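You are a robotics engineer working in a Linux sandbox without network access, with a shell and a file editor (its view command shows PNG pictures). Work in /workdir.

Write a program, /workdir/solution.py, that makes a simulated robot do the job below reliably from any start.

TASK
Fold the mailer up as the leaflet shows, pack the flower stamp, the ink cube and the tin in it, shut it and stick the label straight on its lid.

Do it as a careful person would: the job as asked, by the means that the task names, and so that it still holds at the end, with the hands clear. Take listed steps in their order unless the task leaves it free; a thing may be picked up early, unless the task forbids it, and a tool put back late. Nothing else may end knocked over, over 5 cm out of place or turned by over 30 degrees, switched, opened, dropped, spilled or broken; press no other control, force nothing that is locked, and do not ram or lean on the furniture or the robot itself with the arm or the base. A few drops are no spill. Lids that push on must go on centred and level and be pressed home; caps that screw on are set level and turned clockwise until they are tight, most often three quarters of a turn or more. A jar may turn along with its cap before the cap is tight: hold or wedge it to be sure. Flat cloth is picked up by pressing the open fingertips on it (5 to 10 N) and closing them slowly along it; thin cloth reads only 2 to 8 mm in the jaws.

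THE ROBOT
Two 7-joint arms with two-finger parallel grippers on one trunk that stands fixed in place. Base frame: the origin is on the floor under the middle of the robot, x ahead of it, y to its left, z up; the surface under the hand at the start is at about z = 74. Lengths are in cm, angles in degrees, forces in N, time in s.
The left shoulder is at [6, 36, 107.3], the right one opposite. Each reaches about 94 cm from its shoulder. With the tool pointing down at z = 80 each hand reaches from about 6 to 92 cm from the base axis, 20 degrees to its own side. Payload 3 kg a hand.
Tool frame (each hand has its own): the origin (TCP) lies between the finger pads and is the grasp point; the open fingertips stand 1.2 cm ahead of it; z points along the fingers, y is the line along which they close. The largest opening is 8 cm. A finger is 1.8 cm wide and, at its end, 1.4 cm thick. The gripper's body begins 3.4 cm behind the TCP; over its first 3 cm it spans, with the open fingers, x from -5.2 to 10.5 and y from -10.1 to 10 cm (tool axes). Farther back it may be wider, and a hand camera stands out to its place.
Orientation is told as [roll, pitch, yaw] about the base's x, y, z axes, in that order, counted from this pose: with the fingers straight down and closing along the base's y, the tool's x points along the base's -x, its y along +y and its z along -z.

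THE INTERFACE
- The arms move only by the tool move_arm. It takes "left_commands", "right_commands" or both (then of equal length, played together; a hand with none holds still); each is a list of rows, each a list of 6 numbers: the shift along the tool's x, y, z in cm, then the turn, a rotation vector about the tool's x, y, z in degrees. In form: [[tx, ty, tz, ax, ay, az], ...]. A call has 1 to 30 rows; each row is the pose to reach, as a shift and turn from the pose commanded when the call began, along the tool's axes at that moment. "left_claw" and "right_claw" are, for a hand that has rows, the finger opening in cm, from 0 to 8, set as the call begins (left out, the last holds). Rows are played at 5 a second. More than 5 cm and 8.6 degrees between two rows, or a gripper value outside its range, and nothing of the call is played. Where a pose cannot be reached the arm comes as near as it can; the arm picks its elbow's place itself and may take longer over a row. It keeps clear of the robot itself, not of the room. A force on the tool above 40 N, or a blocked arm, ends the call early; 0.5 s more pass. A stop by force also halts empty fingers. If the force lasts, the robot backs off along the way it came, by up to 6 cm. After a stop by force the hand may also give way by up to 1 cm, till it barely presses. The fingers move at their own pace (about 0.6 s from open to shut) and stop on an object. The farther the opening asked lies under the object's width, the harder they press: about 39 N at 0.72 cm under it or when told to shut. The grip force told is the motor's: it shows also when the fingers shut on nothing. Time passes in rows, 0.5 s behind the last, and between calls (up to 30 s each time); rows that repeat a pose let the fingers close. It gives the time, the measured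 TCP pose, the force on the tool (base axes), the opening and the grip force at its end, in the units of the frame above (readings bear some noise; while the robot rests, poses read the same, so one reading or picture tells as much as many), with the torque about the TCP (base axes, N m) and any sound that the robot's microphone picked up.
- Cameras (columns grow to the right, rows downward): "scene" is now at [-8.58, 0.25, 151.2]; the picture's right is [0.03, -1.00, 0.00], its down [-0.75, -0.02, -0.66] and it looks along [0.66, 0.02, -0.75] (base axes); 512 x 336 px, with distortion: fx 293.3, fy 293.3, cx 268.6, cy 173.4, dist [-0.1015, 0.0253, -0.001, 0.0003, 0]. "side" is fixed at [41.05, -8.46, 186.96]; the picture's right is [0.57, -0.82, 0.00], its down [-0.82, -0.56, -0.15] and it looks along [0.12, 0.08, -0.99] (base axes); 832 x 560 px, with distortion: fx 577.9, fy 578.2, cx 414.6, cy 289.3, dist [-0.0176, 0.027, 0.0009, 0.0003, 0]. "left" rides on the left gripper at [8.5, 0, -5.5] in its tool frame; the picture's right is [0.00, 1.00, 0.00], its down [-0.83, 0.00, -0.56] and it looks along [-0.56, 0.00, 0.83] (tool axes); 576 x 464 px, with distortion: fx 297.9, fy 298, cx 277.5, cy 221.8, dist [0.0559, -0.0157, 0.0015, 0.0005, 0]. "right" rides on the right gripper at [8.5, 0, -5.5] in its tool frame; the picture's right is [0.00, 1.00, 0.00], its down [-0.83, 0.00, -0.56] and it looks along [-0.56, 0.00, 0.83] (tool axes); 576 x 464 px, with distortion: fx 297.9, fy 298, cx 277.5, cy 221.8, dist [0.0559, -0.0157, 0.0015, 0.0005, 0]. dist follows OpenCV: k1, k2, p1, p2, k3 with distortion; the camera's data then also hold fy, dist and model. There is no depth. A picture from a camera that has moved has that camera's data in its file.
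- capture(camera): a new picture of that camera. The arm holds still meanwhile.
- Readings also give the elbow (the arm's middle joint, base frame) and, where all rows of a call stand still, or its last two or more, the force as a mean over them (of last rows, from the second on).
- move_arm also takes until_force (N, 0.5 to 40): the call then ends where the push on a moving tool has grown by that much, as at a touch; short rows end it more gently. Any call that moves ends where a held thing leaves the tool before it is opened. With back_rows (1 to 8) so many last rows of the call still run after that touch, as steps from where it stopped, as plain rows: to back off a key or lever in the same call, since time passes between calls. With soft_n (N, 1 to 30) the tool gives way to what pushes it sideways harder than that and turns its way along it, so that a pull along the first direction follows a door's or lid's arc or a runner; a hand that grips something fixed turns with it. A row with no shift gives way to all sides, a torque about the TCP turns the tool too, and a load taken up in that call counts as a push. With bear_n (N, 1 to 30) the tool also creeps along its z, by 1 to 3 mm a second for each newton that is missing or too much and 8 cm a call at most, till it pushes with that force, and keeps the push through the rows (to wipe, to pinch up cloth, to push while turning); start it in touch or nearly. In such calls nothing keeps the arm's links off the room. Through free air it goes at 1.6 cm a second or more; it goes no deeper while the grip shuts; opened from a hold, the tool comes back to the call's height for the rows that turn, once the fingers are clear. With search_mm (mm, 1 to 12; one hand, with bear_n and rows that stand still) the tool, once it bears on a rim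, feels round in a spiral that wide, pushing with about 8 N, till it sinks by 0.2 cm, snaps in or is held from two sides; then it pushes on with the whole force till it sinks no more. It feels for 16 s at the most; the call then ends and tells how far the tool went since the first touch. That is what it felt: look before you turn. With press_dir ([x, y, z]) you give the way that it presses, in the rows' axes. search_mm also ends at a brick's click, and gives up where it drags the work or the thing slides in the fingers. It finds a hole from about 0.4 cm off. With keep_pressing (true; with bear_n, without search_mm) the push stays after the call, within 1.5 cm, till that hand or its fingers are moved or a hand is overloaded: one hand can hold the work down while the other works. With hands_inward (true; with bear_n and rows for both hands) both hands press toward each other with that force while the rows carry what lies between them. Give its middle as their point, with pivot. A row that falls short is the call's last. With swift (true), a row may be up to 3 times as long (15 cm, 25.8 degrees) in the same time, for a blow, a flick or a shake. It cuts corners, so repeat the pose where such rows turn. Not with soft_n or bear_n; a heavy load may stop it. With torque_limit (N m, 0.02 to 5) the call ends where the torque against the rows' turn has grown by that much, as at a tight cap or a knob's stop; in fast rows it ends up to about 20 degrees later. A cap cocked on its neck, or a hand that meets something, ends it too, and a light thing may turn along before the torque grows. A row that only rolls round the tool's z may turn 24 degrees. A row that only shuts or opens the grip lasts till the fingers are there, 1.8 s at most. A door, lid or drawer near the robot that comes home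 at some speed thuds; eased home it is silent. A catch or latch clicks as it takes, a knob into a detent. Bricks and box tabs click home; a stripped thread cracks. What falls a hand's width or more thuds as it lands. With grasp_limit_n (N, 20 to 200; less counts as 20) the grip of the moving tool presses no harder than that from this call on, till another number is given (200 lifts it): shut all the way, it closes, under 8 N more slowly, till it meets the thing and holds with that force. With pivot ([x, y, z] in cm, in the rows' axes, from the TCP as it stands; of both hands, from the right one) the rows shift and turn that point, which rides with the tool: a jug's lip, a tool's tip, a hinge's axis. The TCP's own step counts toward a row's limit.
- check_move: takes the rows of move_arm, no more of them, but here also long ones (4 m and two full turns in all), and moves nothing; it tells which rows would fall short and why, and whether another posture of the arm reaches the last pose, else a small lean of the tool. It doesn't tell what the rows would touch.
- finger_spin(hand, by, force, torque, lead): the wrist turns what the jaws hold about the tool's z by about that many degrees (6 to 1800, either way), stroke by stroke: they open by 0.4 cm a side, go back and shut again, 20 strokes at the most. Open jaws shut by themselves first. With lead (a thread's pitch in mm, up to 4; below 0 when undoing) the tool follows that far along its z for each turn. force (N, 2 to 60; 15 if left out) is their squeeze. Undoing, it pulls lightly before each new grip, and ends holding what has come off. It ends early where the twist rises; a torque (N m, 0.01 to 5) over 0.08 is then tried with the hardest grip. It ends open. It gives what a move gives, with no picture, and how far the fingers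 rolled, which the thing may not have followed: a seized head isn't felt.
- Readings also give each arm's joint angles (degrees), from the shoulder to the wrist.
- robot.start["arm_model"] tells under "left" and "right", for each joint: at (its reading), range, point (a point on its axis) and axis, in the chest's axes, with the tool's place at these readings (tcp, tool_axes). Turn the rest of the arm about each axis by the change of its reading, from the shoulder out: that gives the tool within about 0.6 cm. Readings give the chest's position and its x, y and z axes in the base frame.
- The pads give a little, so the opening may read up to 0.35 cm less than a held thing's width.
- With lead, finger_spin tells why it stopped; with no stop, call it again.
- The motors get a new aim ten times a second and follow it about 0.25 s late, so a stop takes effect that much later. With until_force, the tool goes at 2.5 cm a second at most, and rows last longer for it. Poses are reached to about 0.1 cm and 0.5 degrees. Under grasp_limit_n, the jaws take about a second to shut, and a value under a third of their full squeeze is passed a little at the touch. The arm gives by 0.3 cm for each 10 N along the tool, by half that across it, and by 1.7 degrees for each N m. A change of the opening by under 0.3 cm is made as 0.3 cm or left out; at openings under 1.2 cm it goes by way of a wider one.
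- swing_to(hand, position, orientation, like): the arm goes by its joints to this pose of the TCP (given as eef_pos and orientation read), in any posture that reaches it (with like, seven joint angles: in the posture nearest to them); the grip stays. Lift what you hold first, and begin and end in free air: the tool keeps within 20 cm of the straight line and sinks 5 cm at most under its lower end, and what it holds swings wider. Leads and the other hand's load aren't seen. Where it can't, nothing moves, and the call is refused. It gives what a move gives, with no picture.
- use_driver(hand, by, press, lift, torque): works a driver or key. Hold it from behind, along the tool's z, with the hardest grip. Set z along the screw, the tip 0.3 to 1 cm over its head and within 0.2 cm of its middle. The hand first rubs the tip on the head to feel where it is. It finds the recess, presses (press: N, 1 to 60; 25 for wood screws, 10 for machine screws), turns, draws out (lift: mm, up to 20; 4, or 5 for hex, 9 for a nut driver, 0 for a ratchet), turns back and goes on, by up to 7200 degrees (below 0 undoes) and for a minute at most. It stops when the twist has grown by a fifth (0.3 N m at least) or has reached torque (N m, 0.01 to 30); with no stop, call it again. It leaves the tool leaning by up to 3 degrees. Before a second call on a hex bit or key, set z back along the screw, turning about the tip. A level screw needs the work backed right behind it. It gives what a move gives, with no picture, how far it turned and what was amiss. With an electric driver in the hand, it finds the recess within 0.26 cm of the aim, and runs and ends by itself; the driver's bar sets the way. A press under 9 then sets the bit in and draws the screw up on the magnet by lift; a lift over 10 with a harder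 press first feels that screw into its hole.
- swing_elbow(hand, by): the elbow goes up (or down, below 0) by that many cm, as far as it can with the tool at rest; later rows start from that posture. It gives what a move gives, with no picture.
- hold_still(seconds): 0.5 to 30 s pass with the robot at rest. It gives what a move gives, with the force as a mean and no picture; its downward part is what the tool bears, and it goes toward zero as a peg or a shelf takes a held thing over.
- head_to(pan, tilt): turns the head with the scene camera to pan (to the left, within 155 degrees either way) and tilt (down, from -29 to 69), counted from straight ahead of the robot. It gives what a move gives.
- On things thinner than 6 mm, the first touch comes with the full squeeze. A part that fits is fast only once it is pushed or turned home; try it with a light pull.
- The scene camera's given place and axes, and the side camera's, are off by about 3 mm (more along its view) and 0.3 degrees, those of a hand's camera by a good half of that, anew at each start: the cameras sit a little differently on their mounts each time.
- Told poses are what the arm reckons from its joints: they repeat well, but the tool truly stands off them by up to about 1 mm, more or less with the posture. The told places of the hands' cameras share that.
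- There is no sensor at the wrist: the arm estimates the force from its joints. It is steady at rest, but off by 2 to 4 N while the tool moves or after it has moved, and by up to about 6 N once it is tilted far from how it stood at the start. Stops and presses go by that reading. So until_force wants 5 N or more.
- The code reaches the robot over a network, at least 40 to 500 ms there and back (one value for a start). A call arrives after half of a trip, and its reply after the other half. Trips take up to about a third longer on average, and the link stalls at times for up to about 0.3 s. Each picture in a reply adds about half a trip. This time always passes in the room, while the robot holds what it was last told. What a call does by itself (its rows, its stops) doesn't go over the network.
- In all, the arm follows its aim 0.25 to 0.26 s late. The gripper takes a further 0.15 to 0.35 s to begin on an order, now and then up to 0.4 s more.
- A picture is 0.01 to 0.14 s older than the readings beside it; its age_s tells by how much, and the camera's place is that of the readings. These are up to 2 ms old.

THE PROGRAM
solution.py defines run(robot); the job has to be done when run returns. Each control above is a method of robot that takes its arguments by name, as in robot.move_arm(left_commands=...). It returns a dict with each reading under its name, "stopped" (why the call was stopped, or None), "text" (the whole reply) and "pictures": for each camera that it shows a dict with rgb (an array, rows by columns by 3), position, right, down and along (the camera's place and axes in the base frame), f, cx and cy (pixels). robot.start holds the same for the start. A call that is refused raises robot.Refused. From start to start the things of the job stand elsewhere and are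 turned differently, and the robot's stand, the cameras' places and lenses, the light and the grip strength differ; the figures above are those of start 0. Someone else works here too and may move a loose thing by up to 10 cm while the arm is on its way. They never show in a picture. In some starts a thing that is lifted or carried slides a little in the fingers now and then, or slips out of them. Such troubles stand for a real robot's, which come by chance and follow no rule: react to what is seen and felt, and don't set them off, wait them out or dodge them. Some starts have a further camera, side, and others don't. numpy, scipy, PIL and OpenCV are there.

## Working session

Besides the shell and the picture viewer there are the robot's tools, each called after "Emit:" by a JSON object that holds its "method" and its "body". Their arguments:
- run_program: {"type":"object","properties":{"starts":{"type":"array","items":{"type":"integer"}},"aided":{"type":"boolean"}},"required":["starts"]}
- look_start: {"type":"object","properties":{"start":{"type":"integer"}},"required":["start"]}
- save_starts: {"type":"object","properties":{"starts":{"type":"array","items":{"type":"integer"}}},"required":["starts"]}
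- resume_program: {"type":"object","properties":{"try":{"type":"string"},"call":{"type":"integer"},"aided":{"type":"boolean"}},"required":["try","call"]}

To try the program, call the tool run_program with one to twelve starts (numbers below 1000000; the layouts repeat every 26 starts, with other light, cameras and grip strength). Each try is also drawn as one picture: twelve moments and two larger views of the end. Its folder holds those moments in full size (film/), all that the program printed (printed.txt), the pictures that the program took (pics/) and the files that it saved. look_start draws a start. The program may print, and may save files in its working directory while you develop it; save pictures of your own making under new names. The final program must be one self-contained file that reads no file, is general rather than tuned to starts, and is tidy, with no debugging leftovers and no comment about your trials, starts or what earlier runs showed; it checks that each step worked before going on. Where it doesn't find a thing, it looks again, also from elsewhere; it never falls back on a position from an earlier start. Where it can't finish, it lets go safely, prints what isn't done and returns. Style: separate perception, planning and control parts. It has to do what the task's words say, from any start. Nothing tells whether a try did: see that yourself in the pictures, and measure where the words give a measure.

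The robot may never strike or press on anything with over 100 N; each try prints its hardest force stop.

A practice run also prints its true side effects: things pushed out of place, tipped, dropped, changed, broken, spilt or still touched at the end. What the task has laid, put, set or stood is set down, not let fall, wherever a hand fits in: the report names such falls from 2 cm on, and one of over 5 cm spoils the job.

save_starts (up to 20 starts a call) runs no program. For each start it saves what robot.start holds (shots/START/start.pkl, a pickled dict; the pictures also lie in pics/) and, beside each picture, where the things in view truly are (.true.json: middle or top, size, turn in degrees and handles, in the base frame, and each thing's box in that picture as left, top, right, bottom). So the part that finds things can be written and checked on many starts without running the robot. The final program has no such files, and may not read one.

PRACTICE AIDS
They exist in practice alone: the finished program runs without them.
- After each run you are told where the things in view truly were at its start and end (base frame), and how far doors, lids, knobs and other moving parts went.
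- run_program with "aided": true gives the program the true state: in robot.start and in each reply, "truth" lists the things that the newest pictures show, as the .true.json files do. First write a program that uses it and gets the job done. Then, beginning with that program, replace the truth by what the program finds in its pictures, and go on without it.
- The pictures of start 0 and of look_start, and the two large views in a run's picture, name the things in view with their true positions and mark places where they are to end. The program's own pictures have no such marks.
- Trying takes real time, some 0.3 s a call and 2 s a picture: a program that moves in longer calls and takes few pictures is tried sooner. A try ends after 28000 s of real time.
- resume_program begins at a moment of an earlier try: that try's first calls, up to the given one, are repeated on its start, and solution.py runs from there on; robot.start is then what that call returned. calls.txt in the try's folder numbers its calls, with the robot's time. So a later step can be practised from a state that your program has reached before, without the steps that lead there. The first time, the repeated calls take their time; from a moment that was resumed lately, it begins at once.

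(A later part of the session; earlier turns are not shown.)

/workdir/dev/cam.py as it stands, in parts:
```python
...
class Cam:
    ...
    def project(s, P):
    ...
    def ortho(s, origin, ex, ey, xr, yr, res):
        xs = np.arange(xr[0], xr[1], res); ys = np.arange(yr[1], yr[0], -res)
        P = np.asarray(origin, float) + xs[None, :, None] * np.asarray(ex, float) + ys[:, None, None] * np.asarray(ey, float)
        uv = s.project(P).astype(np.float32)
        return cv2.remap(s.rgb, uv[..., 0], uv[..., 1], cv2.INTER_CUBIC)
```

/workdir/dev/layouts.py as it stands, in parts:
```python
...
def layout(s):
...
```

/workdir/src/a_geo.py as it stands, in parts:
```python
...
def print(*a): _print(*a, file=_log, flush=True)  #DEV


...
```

```bash
cd /workdir && cat > tmp/col.py <<'E'
import sys; sys.path.insert(0,'dev')
from cam import *; from layouts import *
crops=[]
for s in range(26):
    d=pickle.load(open(f'shots/{s}/start.pkl','rb')); T=layout(s); out=[]
    for cn in ('scene','left','right'):
        c=Cam(d['pictures'][cn]); im=cv2.blur(c.rgb.astype(np.float32),(3,3))+1
        def at(P):
            uv=c.project(np.array(P,float)).round().astype(int); ok=(uv>0).all(1)&(uv[:,0]<im.shape[1])&(uv[:,1]<im.shape[0])
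            if ok.sum()<2: return '     -     '
            v=np.median(im[uv[ok,1],uv[ok,0]],0); return '%3d %+3d %+3d'%(v[1],100*np.log(v[0]/v[1]),100*np.log(v[2]/v[1]))
        m=T['mailer']; a=np.radians(m['yaw']); R=np.array([[np.cos(a),-np.sin(a),0],[np.sin(a),np.cos(a),0],[0,0,1]])
        W=lambda L:[R@[x,y,0]+m['centre'] for x,y in L]
        out.append(at(W([(0,0),(4,3),(-4,-3),(12,0),(-12,0),(0,9),(0,17),(18,0),(-18,0)]))+' /'+at(W([(18,10),(-18,10),(18,-9),(-18,-9),(16,16),(-16,16),(12,27),(-12,27)])))
    if s%2==0: print('%2d'%s,' | '.join(out))
    c=Cam(d['pictures']['left'])
    if 'ink cube' in T:
        b=T['project board']; a=np.radians(b['yaw']); o=c.ortho([*b['centre'][:2],76.7],[-np.sin(a),np.cos(a),0],[np.cos(a),np.sin(a),0],(-15,15),(-6,6),0.075)
        if (o.sum(2)>0).mean()>0.9: crops.append(o[...,::-1])
print(len(crops)); crops=crops[:12]
cv2.imwrite('tmp/a.png',np.vstack([np.hstack(crops[i:i+3]) for i in range(0,len(crops)-2,3)]))
E
python3 tmp/col.py
```

```text
 0 152 +30  +0 /180 +14 -25 | 139 +28  +3 /172 +11 -23 | 122 +33  +0 /151 +15 -28
 2 147 +26  -2 /182 +10 -30 | 133 +25  +3 /172  +9 -23 | 129 +28  +0 /158 +10 -28
 4 134 +28  +3 /164 +10 -24 |      -      /145 +12 -26 | 115 +34  +2 /141 +15 -28
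 6 124 +29  -3 /136 +12 -34 | 110 +24  +1 /130  +6 -28 | 133 +27  +0 /154  +9 -31
 8 120 +33  +1 /147 +14 -28 | 125 +31  +6 /151 +12 -23 | 111 +31  +5 /144 +11 -24
10 161 +28  +6 /194 +11 -21 | 148 +26  +5 /180  +9 -20 | 149 +27  +7 /178 +11 -23
12 105 +34  +0 /133 +14 -30 |      -      /     -      | 115 +33  -2 /153 +13 -30
14 127 +28  +4 /156 +10 -26 |      -      /169 +10 -27 | 137 +29  +1 /170 +11 -25
16 100 +36  -1 /122 +17 -34 | 102 +30  +0 /116 +11 -31 | 107 +30  +0 /131 +10 -32
18 131 +31  +0 /165 +13 -28 | 129 +31  +0 /162 +12 -28 | 121 +35  +0 /157 +17 -28
20 141 +26  +3 /171  +9 -24 | 126 +26  +2 /161  +9 -25 |      -      /159  +7 -26
22 138 +24 +10 /167  +7 -17 | 122 +23 +10 /154  +5 -18 |  98 +26 +10 /118  +7 -20
24 125 +30  +2 /142 +12 -28 |      -      /160 +11 -26 | 125 +28  +5 /144 +10 -27
15
```

View /workdir/tmp/a.png

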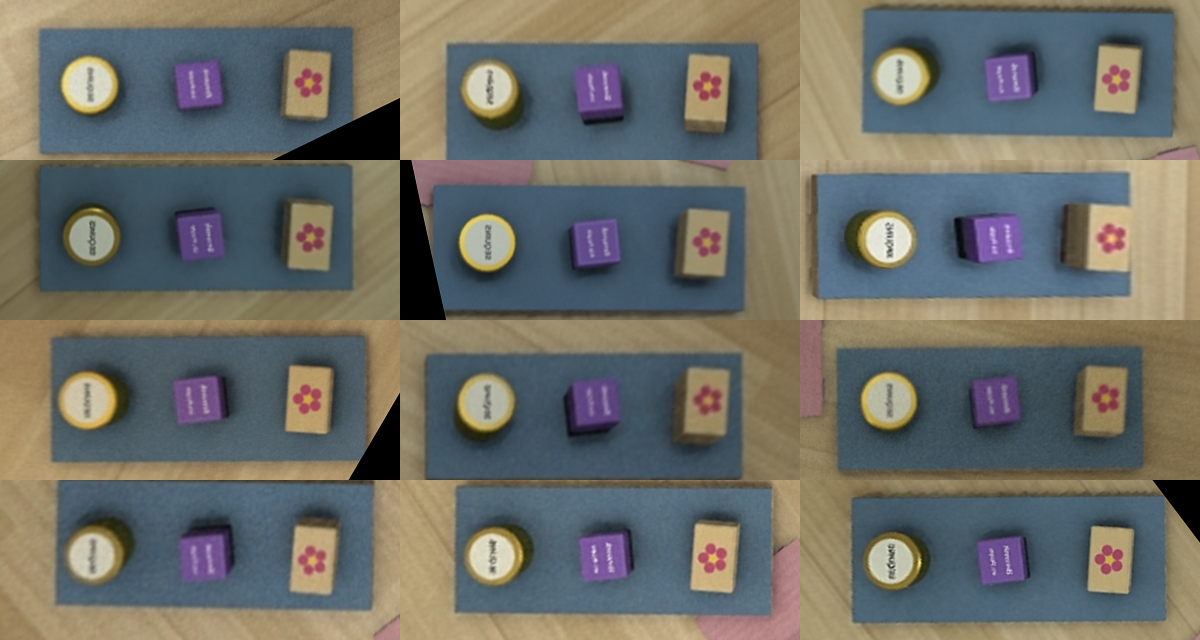

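```bash
cd /workdir && ls && wc -l src/* dev/*.py && cat build && cat src/a_geo.py src/b_blank.py
```

```text
L
build
dev
pics
runs
shots
solution.py
src
start0
tmp
  109 src/a_geo.py
   67 src/b_blank.py
  112 src/c_ctrl.py
   41 src/d_truth.py
  507 src/e_job.py
   14 src/z_run.py
   27 dev/cam.py
   90 dev/chk.py
   28 dev/e1.py
   16 dev/e2.py
   18 dev/e3.py
   27 dev/e4.py
   31 dev/e5.py
   15 dev/e6.py
   14 dev/grid.py
   32 dev/help.py
   10 dev/layouts.py
  104 dev/lib0.py
   54 dev/mock.py
   32 dev/model.py
   13 dev/pc.py
    8 dev/runmock.py
   23 dev/sweep.py
 1392 total
#!/bin/bash
cd /workdir; cat src/a_geo.py src/b_blank.py src/c_ctrl.py src/d_truth.py src/e_job.py src/z_run.py > solution.py
python3 -c "import sys; print('STAGES =', sys.argv[1:])" "$@" >> solution.py
import re

import numpy as np
import cv2
from scipy.spatial.transform import Rotation
import pickle, traceback  #DEV
np.set_printoptions(precision=2, suppress=True, linewidth=200)  #DEV
_log = open('log.txt', 'w'); _print = print  #DEV
def print(*a): _print(*a, file=_log, flush=True)  #DEV


class Trouble(Exception):
    """A step could not be done."""


# ---------------------------------------------------------------------------
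# Geometry
# ---------------------------------------------------------------------------

X, Y, Z = np.eye(3)
TOOL_DOWN = np.diag([-1.0, 1.0, -1.0])
OUTWARD = {'left': 1.0, 'right': -1.0}      # along the base's y
OTHER = {'left': 'right', 'right': 'left'}


def vec(*v):
    return np.array(v, float)


def unit(v):
    return np.asarray(v, float) / np.linalg.norm(v)


def turn(axis, degrees):
    return Rotation.from_rotvec(unit(axis) * np.radians(degrees)).as_matrix()


def heading(v):
    return np.degrees(np.arctan2(v[1], v[0]))


def wrapped(degrees, middle=0.0, period=360.0):
    return (degrees - middle + period / 2) % period - period / 2 + middle


def steps(a, b, most):
    """Evenly spaced values after a, up to b."""
    return np.linspace(a, b, int(np.ceil(abs(b - a) / most)) + 1)[1:]


class Pose:
    def __init__(self, p=(0, 0, 0), R=None):
        self.p = np.array(p, float)
        self.R = np.eye(3) if R is None else R

    def __matmul__(self, other):
        if isinstance(other, Pose):
            return Pose(self.p + self.R @ other.p, self.R @ other.R)
        return np.asarray(other, float) @ self.R.T + self.p

    def inverse(self):
        return Pose(-self.R.T @ self.p, self.R.T)

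    def shifted(self, v):
        return Pose(self.p + v, self.R)

    def backed(self, distance):
        return self.shifted(-distance * self.R[:, 2])

    def turned(self, point, axis, degrees):
        G = turn(axis, degrees)
        return Pose(point + G @ (self.p - point), G @ self.R)

    @property
    def yaw(self):
        return heading(self.R[:, 0])


def flat_pose(x, y, z, yaw):
    return Pose((x, y, z), turn(Z, yaw))


def tool(point, camera, lean=(0, 0), at=(0, 0, 0)):
    """Tool pose with its fingers down and its camera toward `camera`, leant by `lean` (degrees
    toward x and y) and placed so that the tool's point `at` lies on `point`."""
    R = turn(Z, heading(camera) - 180) @ TOOL_DOWN
    R = Rotation.from_rotvec(np.radians([-lean[1], lean[0], 0])).as_matrix() @ R
    return Pose(np.asarray(point, float) - R @ np.asarray(at, float), R)


def lean_and_yaw(R, hand):
    """Splits a tool's turn into a lean (rotation vector) and a yaw within that wrist's range."""
    axis = np.cross(-Z, R[:, 2])
    size = np.linalg.norm(axis)
    lean = axis / max(size, 1e-9) * np.arctan2(size, -R[2, 2])
    upright = Rotation.from_rotvec(-lean).as_matrix() @ R @ TOOL_DOWN
    return lean, wrapped(heading(upright[:, 0]), -90 * OUTWARD[hand])


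def between(a, b, share, hand):
    (lean_a, yaw_a), (lean_b, yaw_b) = lean_and_yaw(a.R, hand), lean_and_yaw(b.R, hand)
    lean = Rotation.from_rotvec(lean_a + (lean_b - lean_a) * share).as_matrix()
    return Pose(a.p + (b.p - a.p) * share, lean @ turn(Z, yaw_a + (yaw_b - yaw_a) * share) @ TOOL_DOWN)


def rows_needed(a, b, hand, step, swing):
    (lean_a, yaw_a), (lean_b, yaw_b) = lean_and_yaw(a.R, hand), lean_and_yaw(b.R, hand)
    angle = 1.05 * np.hypot(np.degrees(np.linalg.norm(lean_b - lean_a)), yaw_b - yaw_a)
    return max(1, int(np.ceil(max(np.linalg.norm(b.p - a.p) / step, angle / swing) - 1e-6)))


# ---------------------------------------------------------------------------
# The blank. Its frame: origin under the middle of the base, x to the right, y toward the lid.
# ---------------------------------------------------------------------------

CARD = 0.15                 # thickness
DEPTH = 5.85                # from the middle to the front and back creases
WIDTH = 8.58                # from the middle to the side creases
HEIGHT = 6.2
SIDE_TOP = 6.37             # the top of a finished side wall
FRONT = 6.12                # the front wall's height
EAR_X, WING_X, LID_LENGTH = 8.35, 7.74, 11.46
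FLAP_EDGE = 21.35
FRONT_CREASE, BACK_CREASE = vec(0, -DEPTH, CARD / 2), vec(0, DEPTH, CARD / 2)


def make_panels():
    """name -> (parent, point on the crease, axis of folding, outline on the flat blank)"""
    def mirrored(outline):
        return [(-x, y) for x, y in outline[::-1]]

    def whole(half):
        return half + mirrored(half)

    panels = {
        'base': (None, None, None, whole([(WIDTH, -DEPTH), (WIDTH, DEPTH)])),
        'front': ('base', (0, -DEPTH), (-1, 0),
                  whole([(0.5, -11.1), (0.95, -11.55), (1.05, -11.97), (EAR_X, -11.97), (EAR_X, -DEPTH)])),
        'back': ('base', (0, DEPTH), (1, 0), whole([(EAR_X, DEPTH), (EAR_X, 12.05)])),
        'lid': ('back', (0, 12.05), (1, 0), whole([(WING_X, 12.05), (WING_X, 23.51)])),
        'tuck': ('lid', (0, 23.51), (1, 0),
                 whole([(7.38, 23.51), (7.38, 26.9), (7.1, 28.05), (6.3, 28.95), (5.1, 29.27)]))}
    ear = [(EAR_X, 5.97), (13.5, 5.97), (13.8, 6.3), (13.8, 10.2), (11.2, 11.7), (EAR_X, 11.9)]
    side = {
        'outer': ('base', WIDTH, [(WIDTH, -5.9), (14.8, -5.9), (14.8, 5.9), (WIDTH, 5.9)]),
        'top': ('outer', 14.8, [(14.8, -5.62), (15.27, -5.62), (15.27, 5.62), (14.8, 5.62)]),
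        'inner': ('top', 15.27, [(15.27, -5.62), (21.35, -5.28), (21.35, 5.28), (15.27, 5.62)]),
        'front ear': ('front', EAR_X, [(x, -y) for x, y in ear[::-1]]),
        'back ear': ('back', EAR_X, ear),
        'wing': ('lid', WING_X, [(WING_X, 12.2), (9.0, 12.55), (10.5, 13.45), (12.0, 15.0), (13.2, 17.15),
                                 (13.2, 21.1), (WING_X, 23.05)])}
    for hand, sign in (('right', 1), ('left', -1)):
        for name, (parent, x, outline) in side.items():
            panels[f'{hand} {name}'] = (f'{hand} {parent}' if parent in side else parent, (sign * x, 0), (0, -sign),
                                        outline if sign > 0 else mirrored(outline))
    return panels


PANELS = make_panels()


def panel_poses(angles):
    poses = {'base': Pose()}
    for name, (parent, point, axis, _) in PANELS.items():
        if parent:
            poses[name] = poses[parent] @ Pose().turned(vec(*point, CARD / 2), vec(*axis, 0), angles.get(name, 0.0))
    return poses


def panel_outlines(angles):
    return {name: pose @ [(x, y, CARD / 2) for x, y in PANELS[name][3]] for name, pose in panel_poses(angles).items()}


def on_panel(angles, name, x, y, inside=0.0):
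    """Where a point of the flat blank, `inside` over a panel's middle plane, is with these folds."""
    return panel_poses(angles)[name] @ vec(x, y, CARD / 2 + inside)
```

```bash
cd /workdir && cat src/c_ctrl.py src/d_truth.py src/z_run.py
```

```text
# ---------------------------------------------------------------------------
# Control
# ---------------------------------------------------------------------------

TIP = 1.2                   # from the TCP to the fingertips
PALM = 3.4                  # from the TCP back to the gripper's body
FINGER = 0.9                # half a finger's width
THICK = 1.4                 # a finger's thickness at its end


def standing(pose, opening, height):
    """The pose, raised or lowered till the lowest corner of its fingertips is at that height."""
    corners = [(x, y, TIP) for x in (-FINGER, FINGER) for y in (-opening / 2 - THICK, opening / 2 + THICK)]
    return pose.shifted((height - (pose @ corners)[:, 2].min()) * Z)


class Arms:
    """Both arms, moved through poses given in the base frame."""

    def __init__(self, robot):
        self.robot = robot
        self.reading = robot.start
        self.calls = 0  #DEV
        self.clicks = 0
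        self.aim = {hand: self.pose(hand) for hand in OUTWARD}

    def pose(self, hand):
        R = Rotation.from_euler('xyz', self.reading[f'{hand}_orientation'], degrees=True).as_matrix()
        return Pose(self.reading[f'{hand}_eef_pos'], R @ TOOL_DOWN)

    def opening(self, hand):
        return self.reading[f'{hand}_gripper_width']

    def force(self, hand):
        return np.array(self.reading[f'{hand}_wrist_force'])

    def move(self, ways, claws=None, step=4.5, swing=8.0, **options):
        """Plays hand -> list of poses, the n-th poses of both hands reached together.
        Returns whether it ended at a touch that was asked for."""
        count = max(len(way) for way in ways.values())
        rows, now = [], dict(self.aim)
        for k in range(count):
            goal = {hand: way[min(k, len(way) - 1)] for hand, way in ways.items()}
            n = max(rows_needed(now[hand], goal[hand], hand, step, swing) for hand in goal)
            rows += [{hand: between(now[hand], goal[hand], (i + 1) / n, hand) for hand in goal} for i in range(n)]
            now.update(goal)
        for first in range(0, len(rows), 30):
            if self._play(rows[first:first + 30], claws or {}, options):
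                return True
        return False

    def _play(self, rows, claws, options):
        call = dict(options)
        for hand in rows[0]:
            shifts = [self.aim[hand].inverse() @ row[hand] for row in rows]
            call[f'{hand}_commands'] = [[*map(float, s.p), *map(float, Rotation.from_matrix(s.R).as_rotvec(degrees=True))]
                                        for s in shifts]
            if hand in claws:
                call[f'{hand}_claw'] = float(claws[hand])
        self.reading = self.robot.move_arm(**call)
        self.calls += 1  #DEV
        text, stopped = self.reading['text'], self.reading['stopped']
        extra = [l for l in text.split('\n') if not l.startswith(('t:', 'left_', 'right_', 'chest', 'head pan', 'left joints allow', 'right joints allow', 'stops so far', 'hardest press')) and 'as was asked' not in l]  #DEV
        extra += [l for l in text.split('\n') if l not in extra and any(w in l.lower() for w in ('click', 'sound', 'hear', 'thud'))]  #DEV
        if extra: print('   >>', self.reading['t'], [e[:170] for e in extra])  #DEV
        self.clicks += sum(line.count('click') for line in text.splitlines() if line.startswith('heard'))
        short = 'out of reach' in text
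        for hand in rows[0]:
            self.aim[hand] = self.pose(hand) if stopped or short or 'bear_n' in options else rows[-1][hand]
        if stopped and 'left the tool' in text:
            done = int(re.search(r'stopped in row (\d+)', text).group(1)) - 1
            return self._play(rows[min(done, len(rows) - 1):], claws, options)
        if short or (stopped and 'until_force' not in options):
            raise Trouble('a move was cut short')
        return bool(stopped)

    def go(self, hand, *poses, claw=None, **options):
        return self.move({hand: list(poses)}, None if claw is None else {hand: claw}, **options)

    def shift(self, hand, v, **options):
        return self.go(hand, self.aim[hand].shifted(v), **options)

    def grip(self, hand, opening, **options):
        self.go(hand, self.aim[hand], claw=opening, **options)

    def wait(self, seconds):
        self.reading = self.robot.hold_still(seconds=seconds)
        self.calls += 1  #DEV

    def touch_down(self, hand):
        """From a centimetre over a surface, lowers the hand ever more slowly till it touches."""
        drops = [0.3, 0.5, 0.65, *np.arange(0.75, 1.4, 0.04)]
        if not self.go(hand, *[self.aim[hand].shifted(-drop * Z) for drop in drops], until_force=5):
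            raise Trouble(f'the {hand} hand felt nothing under it')
        return self.pose(hand)

    def bear(self, hand, force, rows, **options):
        """Pushes straight down with that force for so many rows."""
        down = [float(v) for v in self.aim[hand].R.T @ -Z]
        self.go(hand, *[self.aim[hand]] * rows, bear_n=force, press_dir=down, **options)

    def press_down(self, hand, force):
        """Lowers the fingertips onto what lies a centimetre under them and leaves them pressing."""
        self.touch_down(hand)
        self.bear(hand, force, 3, keep_pressing=True)

    def lift_off(self, hand):
        """Ends a press. Under load the arm stood off its aim, so the aim is read anew in free air."""
        self.shift(hand, 3 * Z)
        self.aim[hand] = self.pose(hand)


NAMES = {'front wall': 'front', 'back wall': 'back', 'lid': 'lid', 'tuck flap': 'tuck'}
for _h in ('left', 'right'):
    for _a, _b in (('outer wall', 'outer'), ('wall top', 'top'), ('inner wall', 'inner'), ('front ear', 'front ear'), ('back ear', 'back ear'), ('lid wing', 'wing')): NAMES[f'{_h} {_a}'] = f'{_h} {_b}'
def things(r):
    t = r.get('truth') or []
    if isinstance(t, dict): t = t['things']
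    return {x['name']: x for x in t}
def short(n): return {'front': 'F', 'back': 'B'}.get(n) or (n if ' ' not in n else n[0].upper() + ''.join(w[0] for w in n.split()[1:]))
class Dev:
    seen = {}
    def mock(self): return type(self.arms.robot).__name__ in ('Mock', 'Rec')
    def true_box(self):
        m = self.arms.robot.T['mailer'] if self.mock() else things(self.arms.reading)['mailer']
        return flat_pose(*m['centre'][:2], 74, m['yaw'])
    def true_item(self, name):
        if not self.mock():
            for t in (things(self.arms.robot.start), things(self.arms.reading)): self.known = {**getattr(self, 'known', {}), **t}
        t = self.arms.robot.T[name] if self.mock() else self.known[name]
        return flat_pose(*t['centre'][:2], t['foot_top_z'][1], t['yaw'])
    def true_angles(self):
        for n, t in things(self.arms.reading).items():
            if n[7:] in NAMES: self.seen[NAMES[n[7:]]] = t['now']
        return self.seen
    def trace(self, tag, hand=None):
        if self.mock(): self.arms.robot.tag = tag; return
        r = self.arms.reading; T = things(r); m = T.get('mailer'); self.true_angles()
        guess = ''
        for n, k, sg in (('front wall', 'front ear', -1), ('back wall', 'back ear', 1)):
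            for h in ('right', 'left'):
                e = T.get(f'mailer {h} {k}')
                if m and e and 'mailer ' + n not in T and abs(e['now']) < 4:
                    q = flat_pose(*m['centre'], m['yaw']).inverse() @ e['centre']; guess += f" {n[0]}~{np.degrees(np.arctan2(q[2], sg * q[1] - DEPTH)):.0f}"; break
        if getattr(self, 'items', 0): guess = ' '.join(f"{n[:3]}{(self.box.inverse() @ T[n]['centre']).round(1)}/{T[n]['tilt']}" for n in ('tin', 'ink cube', 'flower stamp', 'label') if n in T and n in self.items); m = None; T = {}
        print(f"{r['t']:.0f} {tag}:{guess}", m and f"({m['centre'][0]},{m['centre'][1]},{m['centre'][2] - 74:.1f} {m['yaw']:.0f} {m['tilt']})", ' '.join(f"{short(v)}={T['mailer ' + k]['now']:.0f}" for k, v in NAMES.items() if 'mailer ' + k in T and abs(T['mailer ' + k]['now']) > 1.5),
              *([] if hand is None else [f"| {hand[0]} p={(self.box.inverse() @ self.arms.pose(hand)).p} F={(self.box.R.T @ self.arms.force(hand)).round(1)} w={self.arms.opening(hand)} q={np.array(r[hand + '_joint angles']).astype(int)}"]))
    def snap(self, cam, name):
        if self.mock(): return
        r = self.arms.robot.capture(camera=cam); self.arms.calls += 1
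        pickle.dump(dict(pic=r['pictures'][cam], truth=r.get('truth'), box=(self.box.p, self.box.R), angles=dict(self.seen), read={k: v for k, v in self.arms.reading.items() if k not in ('pictures', 'truth', 'arm_model')}), open(name + '.pkl', 'wb'))


def run(robot):
    job = Job(robot)
    try:
        job.box = job.true_box()
        for stage in STAGES:
            job.mock() or print('==', stage, 'call', job.arms.calls)
            if stage[0] == '+': stage = stage[1:]
            else: job.look()
            eval('job.' + stage + ('' if stage.endswith(')') else '()'))
    except Exception:
        print([l.strip()[20:] if 'line' in l else l for l in traceback.format_exc().split('\n') if 'line' in l or 'Error' in l or 'Trouble' in l], [job.arms.reading[k + '_joint angles'] for k in ('left', 'right')])
    job.mock() or print('== end call', job.arms.calls)
```

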